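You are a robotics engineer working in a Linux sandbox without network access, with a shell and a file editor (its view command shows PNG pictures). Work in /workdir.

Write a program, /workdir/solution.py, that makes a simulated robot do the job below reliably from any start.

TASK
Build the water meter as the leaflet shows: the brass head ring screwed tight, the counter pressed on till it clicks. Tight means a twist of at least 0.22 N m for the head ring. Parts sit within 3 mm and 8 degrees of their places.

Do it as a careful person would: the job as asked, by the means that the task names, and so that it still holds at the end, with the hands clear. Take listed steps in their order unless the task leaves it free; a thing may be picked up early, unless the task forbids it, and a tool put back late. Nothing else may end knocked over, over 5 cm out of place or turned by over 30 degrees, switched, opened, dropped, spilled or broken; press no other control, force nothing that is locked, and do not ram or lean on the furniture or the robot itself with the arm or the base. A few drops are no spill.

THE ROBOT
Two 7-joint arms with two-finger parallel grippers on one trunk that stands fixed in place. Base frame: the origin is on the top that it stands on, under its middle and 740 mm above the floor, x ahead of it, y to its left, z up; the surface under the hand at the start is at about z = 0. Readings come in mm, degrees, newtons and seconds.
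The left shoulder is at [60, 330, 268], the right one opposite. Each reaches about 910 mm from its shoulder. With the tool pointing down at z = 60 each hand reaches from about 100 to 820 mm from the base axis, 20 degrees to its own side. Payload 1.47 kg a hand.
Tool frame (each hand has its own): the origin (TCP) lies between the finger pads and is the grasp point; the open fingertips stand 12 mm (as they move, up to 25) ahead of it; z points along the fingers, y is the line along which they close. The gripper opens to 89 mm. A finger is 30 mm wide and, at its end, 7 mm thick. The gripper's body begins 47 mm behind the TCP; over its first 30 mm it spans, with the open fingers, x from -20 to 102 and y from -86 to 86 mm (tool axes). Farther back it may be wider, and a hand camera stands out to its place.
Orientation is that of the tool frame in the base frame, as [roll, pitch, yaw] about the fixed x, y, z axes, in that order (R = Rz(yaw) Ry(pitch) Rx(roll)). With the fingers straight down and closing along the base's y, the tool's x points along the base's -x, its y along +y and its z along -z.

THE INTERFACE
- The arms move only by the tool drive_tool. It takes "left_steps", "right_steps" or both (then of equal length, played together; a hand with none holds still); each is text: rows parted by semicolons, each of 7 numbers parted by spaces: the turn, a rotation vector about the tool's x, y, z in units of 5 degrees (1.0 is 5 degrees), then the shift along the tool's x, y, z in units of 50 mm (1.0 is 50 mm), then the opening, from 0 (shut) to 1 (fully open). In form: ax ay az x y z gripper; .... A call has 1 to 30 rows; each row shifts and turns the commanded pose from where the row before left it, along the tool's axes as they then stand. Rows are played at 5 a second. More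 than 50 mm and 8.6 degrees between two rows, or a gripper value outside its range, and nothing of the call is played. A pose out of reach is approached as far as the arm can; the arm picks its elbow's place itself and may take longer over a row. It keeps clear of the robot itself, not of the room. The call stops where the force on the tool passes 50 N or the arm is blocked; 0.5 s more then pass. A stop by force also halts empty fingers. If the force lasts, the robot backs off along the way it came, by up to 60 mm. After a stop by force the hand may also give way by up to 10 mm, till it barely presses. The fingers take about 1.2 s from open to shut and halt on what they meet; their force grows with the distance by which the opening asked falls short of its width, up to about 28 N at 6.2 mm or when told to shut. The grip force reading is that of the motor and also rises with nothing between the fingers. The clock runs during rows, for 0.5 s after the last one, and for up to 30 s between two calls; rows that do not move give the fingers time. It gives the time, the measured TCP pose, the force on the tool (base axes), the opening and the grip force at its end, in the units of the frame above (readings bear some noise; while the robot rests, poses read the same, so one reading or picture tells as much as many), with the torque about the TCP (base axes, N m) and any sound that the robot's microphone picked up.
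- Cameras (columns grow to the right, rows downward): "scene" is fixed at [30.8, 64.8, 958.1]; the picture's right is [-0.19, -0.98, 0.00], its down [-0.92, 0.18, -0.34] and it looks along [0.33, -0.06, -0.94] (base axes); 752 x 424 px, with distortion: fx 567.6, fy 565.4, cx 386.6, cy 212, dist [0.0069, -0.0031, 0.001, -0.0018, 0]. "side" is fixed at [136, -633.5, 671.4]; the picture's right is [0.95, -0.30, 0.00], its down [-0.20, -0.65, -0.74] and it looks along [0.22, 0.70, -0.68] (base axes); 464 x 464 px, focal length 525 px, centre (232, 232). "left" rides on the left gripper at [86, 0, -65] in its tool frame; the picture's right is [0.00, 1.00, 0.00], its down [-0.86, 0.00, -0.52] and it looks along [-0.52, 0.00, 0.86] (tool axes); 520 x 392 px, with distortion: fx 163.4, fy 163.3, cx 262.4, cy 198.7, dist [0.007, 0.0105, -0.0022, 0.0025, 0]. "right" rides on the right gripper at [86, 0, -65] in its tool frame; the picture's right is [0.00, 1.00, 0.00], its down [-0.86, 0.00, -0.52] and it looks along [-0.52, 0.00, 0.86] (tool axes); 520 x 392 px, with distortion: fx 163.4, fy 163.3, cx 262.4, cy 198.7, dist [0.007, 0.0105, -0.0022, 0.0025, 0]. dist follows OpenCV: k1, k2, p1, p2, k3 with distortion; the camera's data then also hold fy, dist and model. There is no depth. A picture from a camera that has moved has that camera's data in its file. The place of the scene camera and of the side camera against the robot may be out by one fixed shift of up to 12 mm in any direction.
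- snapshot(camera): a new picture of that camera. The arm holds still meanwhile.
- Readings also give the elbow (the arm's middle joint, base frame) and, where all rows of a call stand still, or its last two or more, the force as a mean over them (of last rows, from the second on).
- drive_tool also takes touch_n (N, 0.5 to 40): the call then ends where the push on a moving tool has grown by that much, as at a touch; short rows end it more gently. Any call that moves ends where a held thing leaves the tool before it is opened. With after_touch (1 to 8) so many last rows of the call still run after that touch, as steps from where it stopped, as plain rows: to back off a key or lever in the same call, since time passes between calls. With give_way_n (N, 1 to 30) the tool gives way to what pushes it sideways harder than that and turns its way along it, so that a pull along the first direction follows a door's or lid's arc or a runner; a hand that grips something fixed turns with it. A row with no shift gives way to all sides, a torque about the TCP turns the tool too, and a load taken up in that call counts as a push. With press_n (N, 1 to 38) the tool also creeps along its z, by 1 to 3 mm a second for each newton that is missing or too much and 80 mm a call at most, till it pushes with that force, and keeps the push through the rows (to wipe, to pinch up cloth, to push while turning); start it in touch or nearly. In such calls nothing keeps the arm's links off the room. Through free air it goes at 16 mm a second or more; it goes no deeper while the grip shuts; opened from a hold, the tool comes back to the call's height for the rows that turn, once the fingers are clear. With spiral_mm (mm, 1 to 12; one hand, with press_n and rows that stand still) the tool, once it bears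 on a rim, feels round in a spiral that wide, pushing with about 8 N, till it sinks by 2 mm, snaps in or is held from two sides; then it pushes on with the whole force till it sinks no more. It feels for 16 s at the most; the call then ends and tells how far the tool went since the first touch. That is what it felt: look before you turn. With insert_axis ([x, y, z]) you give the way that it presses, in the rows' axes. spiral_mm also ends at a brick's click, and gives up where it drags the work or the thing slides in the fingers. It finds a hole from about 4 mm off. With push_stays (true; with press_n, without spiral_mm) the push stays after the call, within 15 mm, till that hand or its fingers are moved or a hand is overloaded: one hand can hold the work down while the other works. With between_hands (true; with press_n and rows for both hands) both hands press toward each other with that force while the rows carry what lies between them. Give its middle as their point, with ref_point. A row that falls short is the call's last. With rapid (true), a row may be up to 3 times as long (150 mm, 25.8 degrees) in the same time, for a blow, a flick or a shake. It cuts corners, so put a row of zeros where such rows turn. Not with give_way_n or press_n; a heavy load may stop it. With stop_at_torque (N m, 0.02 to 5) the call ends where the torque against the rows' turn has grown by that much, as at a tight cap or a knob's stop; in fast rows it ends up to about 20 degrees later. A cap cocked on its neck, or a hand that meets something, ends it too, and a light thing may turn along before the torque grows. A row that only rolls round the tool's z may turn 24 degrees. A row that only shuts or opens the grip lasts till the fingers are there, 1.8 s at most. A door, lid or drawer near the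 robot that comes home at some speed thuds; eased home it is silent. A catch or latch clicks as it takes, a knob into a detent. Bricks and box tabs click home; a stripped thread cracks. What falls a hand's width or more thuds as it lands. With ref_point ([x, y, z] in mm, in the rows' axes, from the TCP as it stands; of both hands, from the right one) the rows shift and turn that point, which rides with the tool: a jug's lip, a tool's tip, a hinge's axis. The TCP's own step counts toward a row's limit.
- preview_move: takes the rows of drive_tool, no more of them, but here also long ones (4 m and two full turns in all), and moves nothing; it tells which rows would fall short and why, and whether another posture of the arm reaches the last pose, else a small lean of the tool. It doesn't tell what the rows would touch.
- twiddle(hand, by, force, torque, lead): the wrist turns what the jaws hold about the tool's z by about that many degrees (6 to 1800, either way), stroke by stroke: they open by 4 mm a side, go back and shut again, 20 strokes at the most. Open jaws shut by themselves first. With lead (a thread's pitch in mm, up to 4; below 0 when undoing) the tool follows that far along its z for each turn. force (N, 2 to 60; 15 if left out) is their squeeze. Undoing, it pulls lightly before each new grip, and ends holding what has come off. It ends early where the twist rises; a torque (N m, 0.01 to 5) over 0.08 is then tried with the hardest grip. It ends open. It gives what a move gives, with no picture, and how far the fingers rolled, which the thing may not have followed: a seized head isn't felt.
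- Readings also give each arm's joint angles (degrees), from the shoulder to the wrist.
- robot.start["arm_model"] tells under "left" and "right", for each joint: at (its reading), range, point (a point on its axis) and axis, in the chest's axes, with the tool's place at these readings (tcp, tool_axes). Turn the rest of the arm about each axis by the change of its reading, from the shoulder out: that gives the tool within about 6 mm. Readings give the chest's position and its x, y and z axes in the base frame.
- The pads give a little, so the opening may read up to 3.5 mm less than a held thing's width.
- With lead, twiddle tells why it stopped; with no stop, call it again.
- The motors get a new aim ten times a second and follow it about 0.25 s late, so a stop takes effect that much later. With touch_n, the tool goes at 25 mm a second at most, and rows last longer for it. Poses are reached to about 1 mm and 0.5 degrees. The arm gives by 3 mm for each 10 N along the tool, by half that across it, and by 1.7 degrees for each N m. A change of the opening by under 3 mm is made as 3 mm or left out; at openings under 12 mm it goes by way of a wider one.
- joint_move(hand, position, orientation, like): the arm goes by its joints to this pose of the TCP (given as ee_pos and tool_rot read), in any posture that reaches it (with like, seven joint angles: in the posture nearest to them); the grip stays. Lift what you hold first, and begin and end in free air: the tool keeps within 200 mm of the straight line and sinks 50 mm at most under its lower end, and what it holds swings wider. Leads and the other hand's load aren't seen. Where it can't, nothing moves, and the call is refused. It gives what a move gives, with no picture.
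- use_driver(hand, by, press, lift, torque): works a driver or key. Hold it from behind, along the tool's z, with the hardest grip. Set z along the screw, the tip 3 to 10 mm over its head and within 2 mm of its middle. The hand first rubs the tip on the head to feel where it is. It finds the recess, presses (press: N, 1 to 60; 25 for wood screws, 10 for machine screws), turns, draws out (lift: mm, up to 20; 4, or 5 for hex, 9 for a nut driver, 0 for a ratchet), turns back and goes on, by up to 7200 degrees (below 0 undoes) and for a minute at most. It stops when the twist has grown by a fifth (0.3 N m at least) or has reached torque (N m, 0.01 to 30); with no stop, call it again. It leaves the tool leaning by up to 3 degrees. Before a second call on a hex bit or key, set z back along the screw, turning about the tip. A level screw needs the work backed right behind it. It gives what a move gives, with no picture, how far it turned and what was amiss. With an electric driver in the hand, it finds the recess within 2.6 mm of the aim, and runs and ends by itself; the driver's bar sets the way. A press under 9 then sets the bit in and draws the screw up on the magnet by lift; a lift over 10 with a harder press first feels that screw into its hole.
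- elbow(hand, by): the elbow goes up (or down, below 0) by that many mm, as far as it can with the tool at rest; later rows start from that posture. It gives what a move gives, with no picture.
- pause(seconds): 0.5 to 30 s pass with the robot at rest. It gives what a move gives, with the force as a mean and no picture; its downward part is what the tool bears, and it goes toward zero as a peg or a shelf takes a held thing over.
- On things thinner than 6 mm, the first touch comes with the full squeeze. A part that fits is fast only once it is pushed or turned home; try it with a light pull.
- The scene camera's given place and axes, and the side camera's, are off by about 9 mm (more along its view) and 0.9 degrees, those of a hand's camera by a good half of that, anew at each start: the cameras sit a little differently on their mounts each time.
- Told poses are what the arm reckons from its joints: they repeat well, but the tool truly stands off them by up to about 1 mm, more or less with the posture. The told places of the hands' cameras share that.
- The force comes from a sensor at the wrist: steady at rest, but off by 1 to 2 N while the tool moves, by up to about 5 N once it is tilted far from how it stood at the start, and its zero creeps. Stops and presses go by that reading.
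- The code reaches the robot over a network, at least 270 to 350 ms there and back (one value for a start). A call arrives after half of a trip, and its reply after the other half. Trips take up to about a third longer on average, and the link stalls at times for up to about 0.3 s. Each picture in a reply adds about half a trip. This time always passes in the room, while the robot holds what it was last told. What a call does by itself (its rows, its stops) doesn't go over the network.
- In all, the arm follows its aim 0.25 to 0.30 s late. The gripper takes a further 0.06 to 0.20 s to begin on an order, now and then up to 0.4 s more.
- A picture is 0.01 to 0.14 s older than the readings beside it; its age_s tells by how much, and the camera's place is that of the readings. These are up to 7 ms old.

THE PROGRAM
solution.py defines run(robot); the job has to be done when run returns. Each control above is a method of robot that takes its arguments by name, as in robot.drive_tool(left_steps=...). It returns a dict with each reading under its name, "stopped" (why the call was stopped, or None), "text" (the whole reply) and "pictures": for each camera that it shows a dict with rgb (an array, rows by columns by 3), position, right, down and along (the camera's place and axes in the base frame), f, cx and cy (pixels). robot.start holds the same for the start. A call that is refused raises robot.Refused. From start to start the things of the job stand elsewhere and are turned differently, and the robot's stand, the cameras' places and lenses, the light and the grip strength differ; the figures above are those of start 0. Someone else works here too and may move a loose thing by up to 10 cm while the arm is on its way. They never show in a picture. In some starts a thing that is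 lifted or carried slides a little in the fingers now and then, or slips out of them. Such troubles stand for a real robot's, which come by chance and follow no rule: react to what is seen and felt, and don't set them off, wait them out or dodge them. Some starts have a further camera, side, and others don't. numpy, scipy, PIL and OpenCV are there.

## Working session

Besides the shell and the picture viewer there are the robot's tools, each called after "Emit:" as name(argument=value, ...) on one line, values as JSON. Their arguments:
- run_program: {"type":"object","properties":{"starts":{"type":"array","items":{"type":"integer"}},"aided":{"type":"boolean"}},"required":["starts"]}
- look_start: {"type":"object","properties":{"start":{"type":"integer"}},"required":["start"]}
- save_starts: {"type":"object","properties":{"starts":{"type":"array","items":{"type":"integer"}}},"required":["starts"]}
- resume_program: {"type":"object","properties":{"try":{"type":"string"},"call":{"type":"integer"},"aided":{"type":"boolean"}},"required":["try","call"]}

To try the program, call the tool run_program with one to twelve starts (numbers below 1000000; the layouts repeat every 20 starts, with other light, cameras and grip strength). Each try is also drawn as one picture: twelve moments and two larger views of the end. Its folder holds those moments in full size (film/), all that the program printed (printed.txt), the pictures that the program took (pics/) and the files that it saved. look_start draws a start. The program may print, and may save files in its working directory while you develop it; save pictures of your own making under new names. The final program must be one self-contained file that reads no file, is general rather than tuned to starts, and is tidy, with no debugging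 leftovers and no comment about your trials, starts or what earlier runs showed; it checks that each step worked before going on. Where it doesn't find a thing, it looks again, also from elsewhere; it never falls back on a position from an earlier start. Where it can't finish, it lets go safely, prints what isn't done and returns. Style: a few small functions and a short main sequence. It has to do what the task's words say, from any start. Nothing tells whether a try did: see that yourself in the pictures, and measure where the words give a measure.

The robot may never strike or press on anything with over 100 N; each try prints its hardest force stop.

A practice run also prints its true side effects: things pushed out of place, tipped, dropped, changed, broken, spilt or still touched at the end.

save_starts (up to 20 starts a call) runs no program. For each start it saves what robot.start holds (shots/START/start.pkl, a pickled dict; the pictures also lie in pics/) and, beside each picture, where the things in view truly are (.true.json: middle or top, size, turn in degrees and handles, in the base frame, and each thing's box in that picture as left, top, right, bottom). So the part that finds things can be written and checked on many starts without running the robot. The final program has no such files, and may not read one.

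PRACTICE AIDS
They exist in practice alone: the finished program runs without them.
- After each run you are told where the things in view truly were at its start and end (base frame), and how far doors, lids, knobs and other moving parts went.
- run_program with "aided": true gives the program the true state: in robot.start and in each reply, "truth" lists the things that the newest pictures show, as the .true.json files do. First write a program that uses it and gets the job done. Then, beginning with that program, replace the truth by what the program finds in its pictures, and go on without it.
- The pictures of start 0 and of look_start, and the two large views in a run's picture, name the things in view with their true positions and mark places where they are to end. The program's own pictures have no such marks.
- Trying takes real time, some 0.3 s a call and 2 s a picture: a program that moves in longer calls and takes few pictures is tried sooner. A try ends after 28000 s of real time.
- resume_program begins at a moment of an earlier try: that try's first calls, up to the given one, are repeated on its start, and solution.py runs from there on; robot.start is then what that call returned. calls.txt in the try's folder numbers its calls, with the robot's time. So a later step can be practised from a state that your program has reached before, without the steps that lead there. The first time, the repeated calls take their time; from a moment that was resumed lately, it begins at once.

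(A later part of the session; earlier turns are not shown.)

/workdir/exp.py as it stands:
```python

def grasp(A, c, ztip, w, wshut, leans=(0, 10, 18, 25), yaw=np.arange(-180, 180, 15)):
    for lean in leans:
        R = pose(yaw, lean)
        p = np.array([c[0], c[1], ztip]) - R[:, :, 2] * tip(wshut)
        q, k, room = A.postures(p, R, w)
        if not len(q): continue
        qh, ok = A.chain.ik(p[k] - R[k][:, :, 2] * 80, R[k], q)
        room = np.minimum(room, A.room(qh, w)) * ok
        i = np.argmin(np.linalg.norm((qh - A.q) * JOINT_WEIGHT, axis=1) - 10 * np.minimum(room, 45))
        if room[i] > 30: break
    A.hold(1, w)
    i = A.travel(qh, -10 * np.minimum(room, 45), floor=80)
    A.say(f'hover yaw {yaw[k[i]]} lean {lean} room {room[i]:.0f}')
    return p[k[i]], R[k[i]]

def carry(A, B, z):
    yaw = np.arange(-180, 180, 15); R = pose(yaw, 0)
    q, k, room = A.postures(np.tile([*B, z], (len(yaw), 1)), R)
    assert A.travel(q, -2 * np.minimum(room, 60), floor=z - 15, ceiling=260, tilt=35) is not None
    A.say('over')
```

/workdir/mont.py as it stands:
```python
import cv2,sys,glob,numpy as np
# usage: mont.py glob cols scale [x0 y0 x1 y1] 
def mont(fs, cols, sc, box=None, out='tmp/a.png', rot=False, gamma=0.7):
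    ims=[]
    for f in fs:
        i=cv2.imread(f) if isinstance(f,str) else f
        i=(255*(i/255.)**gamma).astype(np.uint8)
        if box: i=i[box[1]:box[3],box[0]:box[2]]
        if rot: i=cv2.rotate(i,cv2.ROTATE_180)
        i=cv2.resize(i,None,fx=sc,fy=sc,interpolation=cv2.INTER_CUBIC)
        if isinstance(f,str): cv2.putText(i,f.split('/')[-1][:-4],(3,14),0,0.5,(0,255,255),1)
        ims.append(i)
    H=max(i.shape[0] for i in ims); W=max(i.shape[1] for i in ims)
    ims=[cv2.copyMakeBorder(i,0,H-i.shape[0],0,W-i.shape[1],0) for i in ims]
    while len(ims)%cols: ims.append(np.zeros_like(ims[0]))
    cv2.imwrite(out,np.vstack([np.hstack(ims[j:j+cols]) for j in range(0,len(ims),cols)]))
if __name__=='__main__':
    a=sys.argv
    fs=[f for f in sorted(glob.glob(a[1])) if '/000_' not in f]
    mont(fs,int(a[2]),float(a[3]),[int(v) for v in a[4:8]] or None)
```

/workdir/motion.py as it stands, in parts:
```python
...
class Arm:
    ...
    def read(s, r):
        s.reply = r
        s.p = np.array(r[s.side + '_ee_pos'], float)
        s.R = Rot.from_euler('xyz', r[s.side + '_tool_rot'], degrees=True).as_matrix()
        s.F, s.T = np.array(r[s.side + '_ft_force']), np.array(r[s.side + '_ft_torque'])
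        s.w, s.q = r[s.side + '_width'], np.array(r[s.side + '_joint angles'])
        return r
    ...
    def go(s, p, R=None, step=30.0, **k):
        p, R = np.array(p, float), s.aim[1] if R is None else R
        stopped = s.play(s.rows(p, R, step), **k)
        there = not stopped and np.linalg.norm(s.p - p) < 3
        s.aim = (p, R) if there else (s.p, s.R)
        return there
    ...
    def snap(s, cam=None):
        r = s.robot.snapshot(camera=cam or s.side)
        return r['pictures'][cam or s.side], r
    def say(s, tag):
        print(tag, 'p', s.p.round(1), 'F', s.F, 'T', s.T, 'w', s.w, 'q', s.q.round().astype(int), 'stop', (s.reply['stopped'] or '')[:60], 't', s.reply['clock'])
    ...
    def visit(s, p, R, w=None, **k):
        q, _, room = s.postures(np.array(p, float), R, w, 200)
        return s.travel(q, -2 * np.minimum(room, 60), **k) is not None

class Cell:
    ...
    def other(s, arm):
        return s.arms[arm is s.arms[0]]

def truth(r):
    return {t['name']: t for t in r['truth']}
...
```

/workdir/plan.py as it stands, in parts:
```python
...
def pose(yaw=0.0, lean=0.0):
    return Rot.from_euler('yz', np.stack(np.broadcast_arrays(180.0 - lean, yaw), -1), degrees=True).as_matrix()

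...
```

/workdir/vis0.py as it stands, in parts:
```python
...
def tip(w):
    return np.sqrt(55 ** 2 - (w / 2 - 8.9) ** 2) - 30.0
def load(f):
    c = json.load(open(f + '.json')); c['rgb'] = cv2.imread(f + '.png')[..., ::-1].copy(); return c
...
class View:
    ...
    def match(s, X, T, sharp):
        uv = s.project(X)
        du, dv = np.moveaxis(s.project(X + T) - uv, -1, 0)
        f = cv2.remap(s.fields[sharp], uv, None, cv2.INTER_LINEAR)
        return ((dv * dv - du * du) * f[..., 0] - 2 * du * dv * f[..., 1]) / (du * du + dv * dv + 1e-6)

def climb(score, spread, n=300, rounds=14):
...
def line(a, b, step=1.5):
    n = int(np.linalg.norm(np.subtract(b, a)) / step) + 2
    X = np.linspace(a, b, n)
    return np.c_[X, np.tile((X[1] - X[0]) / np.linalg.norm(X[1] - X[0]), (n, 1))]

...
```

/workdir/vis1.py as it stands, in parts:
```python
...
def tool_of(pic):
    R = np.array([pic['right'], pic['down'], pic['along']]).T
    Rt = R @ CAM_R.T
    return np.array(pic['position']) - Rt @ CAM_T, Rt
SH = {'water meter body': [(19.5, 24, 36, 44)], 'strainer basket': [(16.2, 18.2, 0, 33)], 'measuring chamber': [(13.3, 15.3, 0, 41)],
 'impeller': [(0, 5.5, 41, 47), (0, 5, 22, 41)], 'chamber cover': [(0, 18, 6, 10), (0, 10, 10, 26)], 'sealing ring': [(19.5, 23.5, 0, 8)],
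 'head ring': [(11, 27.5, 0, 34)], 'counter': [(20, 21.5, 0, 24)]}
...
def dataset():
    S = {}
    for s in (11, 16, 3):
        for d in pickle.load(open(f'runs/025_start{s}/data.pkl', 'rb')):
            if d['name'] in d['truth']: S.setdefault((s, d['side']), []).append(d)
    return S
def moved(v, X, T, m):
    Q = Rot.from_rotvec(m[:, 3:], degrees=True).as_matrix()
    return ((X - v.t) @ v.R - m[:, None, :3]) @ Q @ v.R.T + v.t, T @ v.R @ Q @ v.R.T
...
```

View /workdir/tmp/a.png

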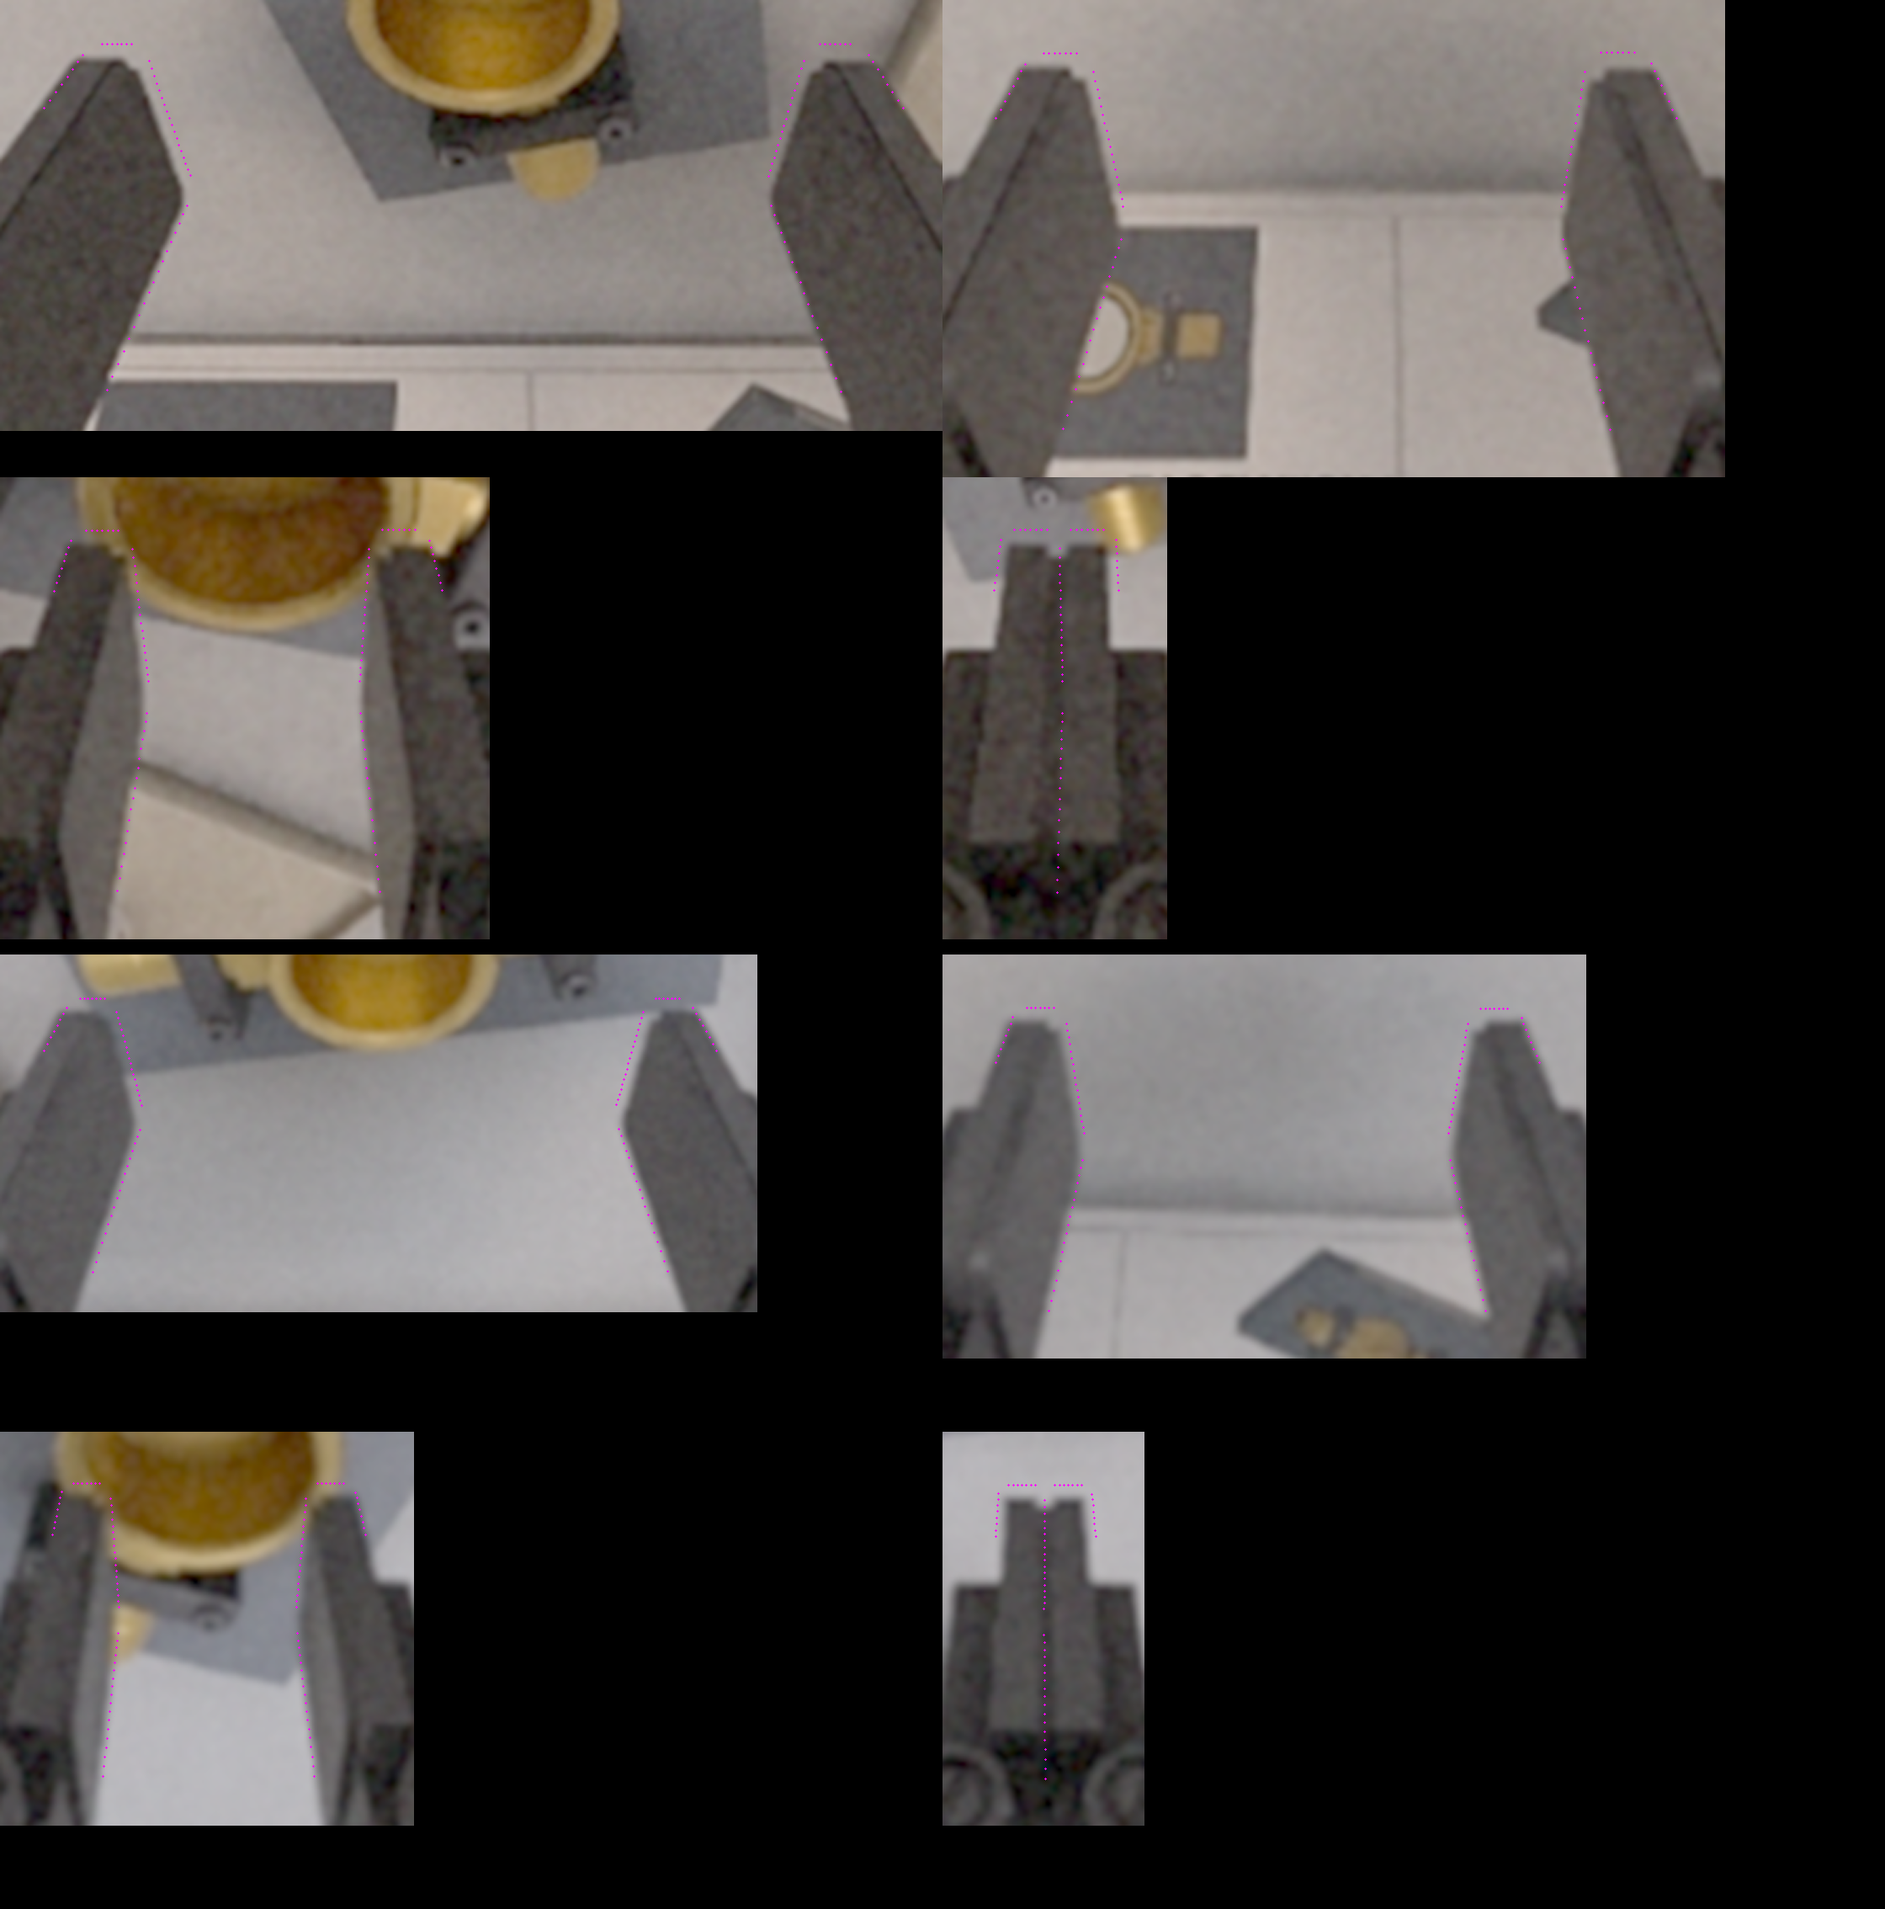

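```bash
cd /workdir && cat > tb.py <<'E'
from vis1 import *
from mont import mont
S=dataset(); M,SH,C=pickle.load(open('tmp/fit.pkl','rb'))
G=[]
for key,D in S.items():
    seen={}
    for d in D:
        w=round(d['w']/15); seen[w]=seen.get(w,0)+1
        if seen[w]>3: continue
        G.append((View(d['pic'],M[key][:6]),*tool_of(d['pic']),d['w']))
print(len(G))
edges={'padtip':[(-11,0,-2),(11,0,-2)],'padback':[(-14,0,-30),(-14,0,-5)],'outer':[(15,6.5,-4),(15,7,-14)],'tip':[(15,2.5,-2),(15,5.5,-2)],'step':[(15,9,-19),(15,12,-19)]}
out={}
for n,(a,b) in edges.items():
    a,b=np.array(a,float),np.array(b,float); ax=np.abs(b-a).argmax(); P=[i for i in range(3) if i!=ax]
    def score(o,sharp):
        s=0; k=0
        A=np.tile(a,(len(o),1)); B=np.tile(b,(len(o),1))
        A[:,P]+=o[:,:2]; B[:,P]+=o[:,:2]; 
        if n in('outer','padback'): B[:,1]+=o[:,2]
        X=A[:,None]+(B-A)[:,None]*np.linspace(0,1,10)[:,None]; T=(B-A)[:,None]/10+0*X
        for v,t,R,w in G:
            if w<10 and 'pad' in n: continue
            for sg in (1,-1):
                s=s+v.match(((X+[0,w/2,tip(w)])*[1,sg,1])@R.T+t,(T*[1,sg,1])@R.T,True).mean(1); k+=1
        return s/k-0.003*(o**2).sum(1)
    o,q=climb(score,[1,1,.5],60,10); print(n,P,o,q)
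    a[P]+=o[:2]; b[P]+=o[:2]
    if n in('outer','padback'): b[1]+=o[2]
    out[n]=(a.round(1).tolist(),b.round(1).tolist())
print(out)
E
time python tb.py
```

```text
50
padtip [1, 2] [ 0.16 -0.41 -0.13] 2.902374226052794
padback [0, 1] [-0.51  0.1   0.05] 3.1801936443595076
outer [0, 1] [ 0.73  0.57 -0.53] 3.105838596872314
tip [0, 2] [ 0.24 -0.95 -0.14] 3.098918184388082
step [0, 2] [-2.23  1.86 -0.13] 1.554036379083039
{'padtip': ([-11.0, 0.2, -2.4], [11.0, 0.2, -2.4]), 'padback': ([-14.5, 0.1, -30.0], [-14.5, 0.1, -5.0]), 'outer': ([15.7, 7.1, -4.0], [15.7, 7.0, -14.0]), 'tip': ([15.2, 2.5, -3.0], [15.2, 5.5, -3.0]), 'step': ([12.8, 9.0, -17.1], [12.8, 12.0, -17.1])}
real	0m5.906s
user	0m5.466s
sys	0m1.117s
```

```bash
cd /workdir && cat > tc.py <<'E'
from vis1 import *
from mont import mont
S=dataset(); M,SH,C=pickle.load(open('tmp/fit.pkl','rb'))
FINGER=[((-11,.15,-2.4),(11,.15,-2.4)),((-14.5,.15,-30),(-14.5,.15,-5)),((15.5,7.05,-4.5),(15.5,7.05,-14)),((15.2,2.5,-3),(15.2,5.5,-3))]
def fe(w):
    E=np.vstack([line(a,b,1.5 if i<3 else .3) for i,(a,b) in enumerate(FINGER)])+[0,w/2,tip(w),0,0,0]
    return np.vstack([E,E*[1,-1,1,1,-1,1]])
def calib(pics,ws):
    V=[View(p) for p in pics]; E=[]
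    for p,w in zip(pics,ws):
        t,R=tool_of(p); e=fe(w); E.append((e[:,:3]@R.T+t,e[:,3:]@R.T))
    def score(m,sharp):
        return sum(v.match(*moved(v,X,T,m),sharp).mean(1) for v,(X,T) in zip(V,E))/len(V)-0.01*((m[:,3:]/0.3)**2).sum(1)
    return climb(score,[4,4,6,.3,.3,.3],rounds=20)
for key,D in S.items():
    print(key,M[key][:6])
    for ws in ((88.7,),(88.7,45),(88.7,60,30),(88.7,45,15),(88.7,60,45,30,15)):
        P=[min(D,key=lambda d:abs(d['w']-w)) for w in ws]
        m,q=calib([d['pic'] for d in P],[d['w'] for d in P])
        # error at a point 45 mm ahead of the TCP, as seen
        d=P[0]; t,R=tool_of(d['pic']); X=np.array([[0,0,50.],[40,0,150.],[0,0,0]])@R.T+t
        v=View(d['pic']); a=moved(v,X,X,m[None])[0][0]; b=moved(v,X,X,M[key][None,:6])[0][0]
        print('   ',[round(d['w']) for d in P],m-M[key][:6],round(q,2),((a-b)@R).round(1).tolist())
E
time python tc.py
```

```text
(11, 'left') [ 3.34  1.77 10.78  0.15 -0.26  0.07]
    [89] [-0.11 -0.69 -0.16 -0.43  0.12 -0.2 ] 4.05 [[0.1, -0.2, 0.4], [0.9, -0.0, 0.1], [-0.2, -0.2, 0.4]]
    [89, 45] [-0.4  -0.62 -0.12 -0.38  0.22 -0.26] 3.34 [[0.1, -0.2, 0.3], [0.8, -0.0, 0.0], [-0.2, -0.1, 0.3]]
    [89, 60, 30] [-0.21 -0.51 -0.29 -0.31  0.15 -0.21] 3.45 [[-0.0, -0.2, 0.4], [0.5, -0.0, 0.2], [-0.3, -0.2, 0.4]]
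    [89, 45, 15] [-0.21 -0.52 -0.14 -0.32  0.13 -0.23] 3.32 [[0.1, -0.1, 0.3], [0.6, 0.0, 0.1], [-0.2, -0.2, 0.3]]
    [89, 60, 45, 30, 15] [-0.24 -0.46 -0.26 -0.28  0.16 -0.21] 3.25 [[0.0, -0.2, 0.4], [0.5, -0.0, 0.2], [-0.2, -0.1, 0.4]]
(11, 'right') [-0.3  -6.45  7.12  0.43 -0.39  0.04]
    [89] [-0.27 -0.84  1.68 -0.55  0.12 -0.3 ] 4.1 [[1.1, -0.1, -1.0], [2.1, 0.2, -1.4], [0.7, -0.2, -1.0]]
    [89, 60] [-0.03 -0.56  1.65 -0.37  0.04 -0.25] 3.92 [[1.1, -0.2, -1.1], [1.7, 0.2, -1.4], [0.7, -0.3, -1.1]]
    [89, 60, 60] [-0.   -0.6   1.71 -0.4   0.04 -0.24] 3.88 [[1.1, -0.2, -1.2], [1.8, 0.1, -1.4], [0.8, -0.3, -1.2]]
    [89, 60, 60] [-0.01 -0.59  1.7  -0.39  0.04 -0.24] 3.88 [[1.1, -0.2, -1.2], [1.8, 0.1, -1.4], [0.8, -0.3, -1.2]]
    [89, 60, 60, 60, 60] [-0.19 -0.56  1.76 -0.38  0.13 -0.26] 3.85 [[1.1, -0.2, -1.2], [1.8, 0.0, -1.5], [0.8, -0.3, -1.2]]
(16, 'left') [ 4.95 -3.46 -1.8   0.26 -0.1  -0.09]
    [89] [-0.35 -0.21  0.6  -0.18  0.16  0.05] 3.52 [[0.5, -0.0, -0.4], [0.8, -0.3, -0.5], [0.3, 0.1, -0.4]]
    [89, 45] [-0.53 -0.23  0.72 -0.21  0.21  0.01] 3.21 [[0.6, 0.0, -0.4], [1.0, -0.2, -0.6], [0.4, 0.2, -0.4]]
    [89, 60, 30] [-0.31 -0.16  0.46 -0.11  0.15  0.09] 3.14 [[0.3, -0.0, -0.3], [0.5, -0.3, -0.4], [0.2, 0.1, -0.3]]
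    [89, 45, 15] [-0.54 -0.22  0.73 -0.2   0.21  0.03] 3.14 [[0.6, 0.0, -0.4], [0.9, -0.3, -0.6], [0.4, 0.2, -0.4]]
    [89, 60, 45, 30, 15] [-0.4  -0.25  0.64 -0.18  0.17  0.07] 3.06 [[0.5, 0.0, -0.4], [0.8, -0.3, -0.5], [0.3, 0.2, -0.4]]
(16, 'right') [ -1.21  -5.8  -11.74  -0.19   0.3   -0.08]
    [89] [ 0.8   0.64  0.49  0.16 -0.28  0.07] 3.8 [[0.4, -0.0, -0.4], [0.2, 0.2, -0.3], [0.6, -0.2, -0.4]]
    [89, 30] [ 0.7   0.7   0.46  0.2  -0.24  0.06] 3.26 [[0.4, -0.0, -0.4], [0.1, 0.1, -0.2], [0.6, -0.2, -0.4]]
    [89, 60, 30] [ 0.69  0.71  0.28  0.23 -0.23  0.06] 3.41 [[0.3, -0.1, -0.3], [-0.1, 0.1, -0.1], [0.5, -0.2, -0.3]]
    [89, 30, 15] [ 0.63  0.76  0.48  0.23 -0.21  0.05] 3.35 [[0.4, -0.0, -0.4], [0.0, 0.1, -0.2], [0.6, -0.2, -0.4]]
    [89, 60, 30, 30, 15] [ 0.63  0.72  0.29  0.23 -0.21  0.04] 3.29 [[0.3, -0.0, -0.3], [-0.1, 0.1, -0.1], [0.5, -0.2, -0.3]]
(3, 'left') [ 2.06 -6.05  0.52  0.66  0.4   0.  ]
    [89] [ 0.15 -0.71 -0.01 -0.51 -0.1  -0.08] 4.47 [[0.4, 0.1, 0.5], [1.3, 0.3, 0.1], [-0.1, -0.0, 0.4]]
    [89, 45] [-0.07 -0.76  0.01 -0.52 -0.01 -0.08] 3.84 [[0.4, 0.1, 0.4], [1.3, 0.2, 0.1], [-0.1, 0.0, 0.4]]
    [89, 60, 30] [ 0.15 -0.7  -0.18 -0.46 -0.08 -0.05] 3.87 [[0.2, 0.0, 0.5], [1.0, 0.2, 0.2], [-0.2, -0.1, 0.5]]
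    [89, 45, 15] [ 0.05 -0.82  0.04 -0.55 -0.05 -0.04] 3.59 [[0.4, 0.1, 0.4], [1.3, 0.2, 0.0], [-0.1, 0.0, 0.4]]
    [89, 60, 45, 30, 15] [ 0.14 -0.85 -0.06 -0.55 -0.08 -0.01] 3.58 [[0.3, 0.0, 0.5], [1.3, 0.2, 0.1], [-0.2, -0.0, 0.5]]
(3, 'right') [-0.44 -1.03 -7.73  0.19  0.03  0.25]
    [89] [ 0.09 -0.32  1.65 -0.18 -0.06 -0.04] 4.04 [[1.0, 0.1, -1.3], [1.3, 0.2, -1.4], [0.8, 0.0, -1.3]]
    [89, 15] [ 0.1  -0.29  1.65 -0.15 -0.06 -0.02] 3.48 [[0.9, 0.1, -1.3], [1.2, 0.2, -1.4], [0.8, -0.0, -1.3]]
    [89, 89, 15] [ 0.11 -0.36  1.67 -0.19 -0.06 -0.02] 3.67 [[1.0, 0.1, -1.3], [1.3, 0.2, -1.4], [0.8, -0.0, -1.3]]
    [89, 15, 15] [ 0.2  -0.27  1.66 -0.15 -0.1  -0.02] 3.3 [[0.9, 0.1, -1.3], [1.2, 0.2, -1.4], [0.8, -0.0, -1.3]]
    [89, 89, 15, 15, 15] [ 0.13 -0.29  1.66 -0.16 -0.07 -0.02] 3.37 [[0.9, 0.1, -1.3], [1.2, 0.2, -1.4], [0.8, -0.0, -1.3]]
real	0m14.621s
user	0m15.252s
sys	0m0.624s
```

```bash
cd /workdir && python - <<'E'
import pickle,numpy as np
for s in range(20):
    st=pickle.load(open(f'shots/{s}/start.pkl','rb'))
    print(s,st['left_ee_pos'],st['left_tool_rot'],st['right_ee_pos'],st['right_tool_rot'],st['chest position'],list(st['pictures']))
print([k for k in st]); print(st['pictures']['left'].keys())
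E
cat runs/025_start11/printed.txt | tail; head -20 runs/025_start11/calls.txt
```

```text
0 [348.8, 178.0, 333.2] [180.0, 0.0, -179.9] [381.5, -87.3, 328.6] [-180.0, 0.0, -179.9] [0.2, -0.0, 267.8] ['scene', 'right', 'left', 'side']
1 [341.5, 455.9, 339.3] [180.0, 0.0, 180.0] [460.5, 46.8, 257.4] [-180.0, 0.0, 180.0] [-0.0, 0.1, 268.0] ['scene', 'right', 'left', 'side']
2 [376.6, 106.8, 330.2] [180.0, 0.0, 180.0] [391.1, -247.5, 339.0] [-179.9, 0.0, 180.0] [0.1, 0.0, 267.8] ['scene', 'right', 'left', 'side']
3 [456.3, 75.9, 276.1] [180.0, 0.0, 180.0] [269.8, -671.0, 286.4] [180.0, 0.0, 180.0] [0.0, 0.0, 268.0] ['scene', 'right', 'left', 'side']
4 [409.4, 216.1, 328.1] [180.0, 0.0, -179.9] [424.7, -183.8, 279.7] [-180.0, 0.0, 180.0] [-0.1, -0.0, 268.1] ['scene', 'right', 'left', 'side']
5 [360.9, 152.5, 341.2] [-179.9, 0.0, -179.9] [428.3, -176.5, 293.2] [-180.0, 0.0, -180.0] [0.2, -0.1, 268.0] ['scene', 'right', 'left', 'side']
6 [403.4, 227.2, 311.8] [180.0, 0.1, -179.9] [386.9, -62.1, 287.3] [179.9, 0.2, -179.9] [0.2, -0.1, 268.0] ['scene', 'right', 'left', 'side']
7 [403.1, 227.8, 299.2] [179.9, 0.1, -179.9] [380.4, -94.3, 298.5] [180.0, 0.0, -180.0] [-0.2, -0.1, 268.0] ['scene', 'right', 'left', 'side']
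8 [466.5, 169.2, 265.9] [-180.0, 0.0, 179.9] [351.2, -173.4, 340.3] [-180.0, 0.0, 180.0] [0.1, -0.1, 267.7] ['scene', 'right', 'left', 'side']
9 [458.7, -65.1, 223.5] [180.0, 0.0, 180.0] [74.3, -730.2, 354.9] [-179.9, 0.0, -179.9] [-0.1, 0.1, 267.8] ['scene', 'right', 'left', 'side']
10 [450.9, 103.2, 267.9] [179.9, 0.0, -180.0] [355.3, -295.3, 345.4] [-180.0, -0.1, -179.9] [-0.0, -0.0, 267.9] ['scene', 'right', 'left', 'side']
11 [426.1, 181.1, 289.4] [180.0, 0.0, -179.9] [435.3, -156.1, 271.2] [-180.0, 0.0, -179.9] [-0.1, 0.0, 267.9] ['scene', 'right', 'left', 'side']
12 [462.5, 18.1, 308.0] [180.0, 0.0, 180.0] [338.5, -356.0, 343.6] [180.0, 0.0, -180.0] [-0.1, 0.1, 268.1] ['scene', 'right', 'left', 'side']
13 [410.2, 214.6, 261.8] [180.0, 0.0, -180.0] [364.3, -144.5, 333.9] [180.0, 0.0, 180.0] [0.0, -0.1, 268.0] ['scene', 'right', 'left', 'side']
14 [390.0, 37.7, 278.2] [-180.0, 0.0, -179.9] [147.4, -720.9, 283.1] [-179.9, 0.0, -179.9] [-0.0, -0.0, 268.0] ['scene', 'right', 'left', 'side']
15 [422.3, 189.8, 269.6] [180.0, 0.1, 179.9] [374.6, -117.7, 298.2] [-180.0, -0.1, 179.9] [-0.0, 0.1, 268.0] ['scene', 'right', 'left', 'side']
16 [434.2, 159.4, 273.6] [-179.9, 0.0, 180.0] [427.7, -177.0, 264.1] [180.0, 0.0, -179.9] [-0.0, -0.0, 267.9] ['scene', 'right', 'left', 'side']
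17 [408.8, 218.0, 327.0] [180.0, 0.1, -179.9] [381.1, -91.2, 289.8] [-179.9, 0.0, -179.9] [-0.2, 0.2, 268.0] ['scene', 'right', 'left', 'side']
18 [381.0, 90.6, 350.3] [-180.0, 0.1, -180.0] [360.5, -152.3, 336.5] [180.0, 0.0, -179.9] [-0.1, 0.1, 268.0] ['scene', 'right', 'left', 'side']
19 [362.4, 147.6, 348.9] [-179.9, 0.0, 180.0] [550.2, -331.0, 179.0] [179.9, 0.0, 179.8] [0.1, 0.2, 268.0] ['scene', 'right', 'left', 'side']
['stopped', 'text', 'clock', 'left_ee_pos', 'left_tool_rot', 'left_ft_force', 'left_ft_torque', 'left_width', 'left_gripper_force', 'left_joint angles', 'left_elbow', 'right_ee_pos', 'right_tool_rot', 'right_ft_force', 'right_ft_torque', 'right_width', 'right_gripper_force', 'right_joint angles', 'right_elbow', 'chest position', 'chest axes', 'pictures', 'arm_model']
dict_keys(['position', 'right', 'down', 'along', 'f', 'cx', 'cy', 'fy', 'dist', 'model', 'age_s', 'rgb'])
no route 0
no route 1
no route 2
no route 3
no route 4
37
1 2.7 s joint_move
2 3.8 s drive_tool
3 5.8 s joint_move
4 7.1 s pause
5 7.5 s snapshot
6 9.3 s drive_tool
7 10.8 s joint_move
8 12.1 s pause
9 12.4 s snapshot
10 14.1 s drive_tool
11 16.5 s joint_move
12 17.8 s pause
13 18.1 s snapshot
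14 19.7 s drive_tool
15 22.3 s joint_move
16 23.6 s pause
17 24.0 s snapshot
18 26.0 s drive_tool
19 28.6 s joint_move
20 29.9 s pause
```

```bash
cd /workdir && cat plan.py motion.py exp.py > solution.py && cat >> solution.py <<'E'

import pickle
def run(robot):
    cell = Cell(robot); L, Rr = cell.arms; cell.front = 410
    data = []
    def rec(A, name):
        A.read(robot.pause(seconds=0.5)); pic, r = A.snap()
        data.append(dict(pic=pic, side=A.side, p=A.p, R=A.R, w=A.w, name=name, truth=truth(r), q=A.q, aim=A.aim, qo=cell.other(A).q))
    for A in cell.arms:
        A.go([min(A.p[0], 380), A.p[1], max(A.p[2], 280)])
    for A, sg in ((L, 1), (Rr, -1)):
        print(A.visit([300, 480 * sg, 260], pose(np.arange(-180, 180, 30))[6])); A.say('park')
    for A, sg in ((L, 1), (Rr, -1)):
        for x, y, z, yaw in ((300, 320, 200, 0), (300, 80, 200, 0), (230, 150, 200, 180), (270, 420, 200, 180)):
            ok = A.visit([x, y * sg, z], pose(yaw), floor=150); A.say(f'{x} {y} {ok}')
            if ok: rec(A, 'survey')
        print(A.visit([300, 480 * sg, 260], pose(0), floor=150))
    pic, r = A.snap('scene'); data.append(dict(pic=pic, side='scene', truth=truth(r)))
    pickle.dump(data, open('data.pkl', 'wb'))
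E
```

```text
(no output)
```

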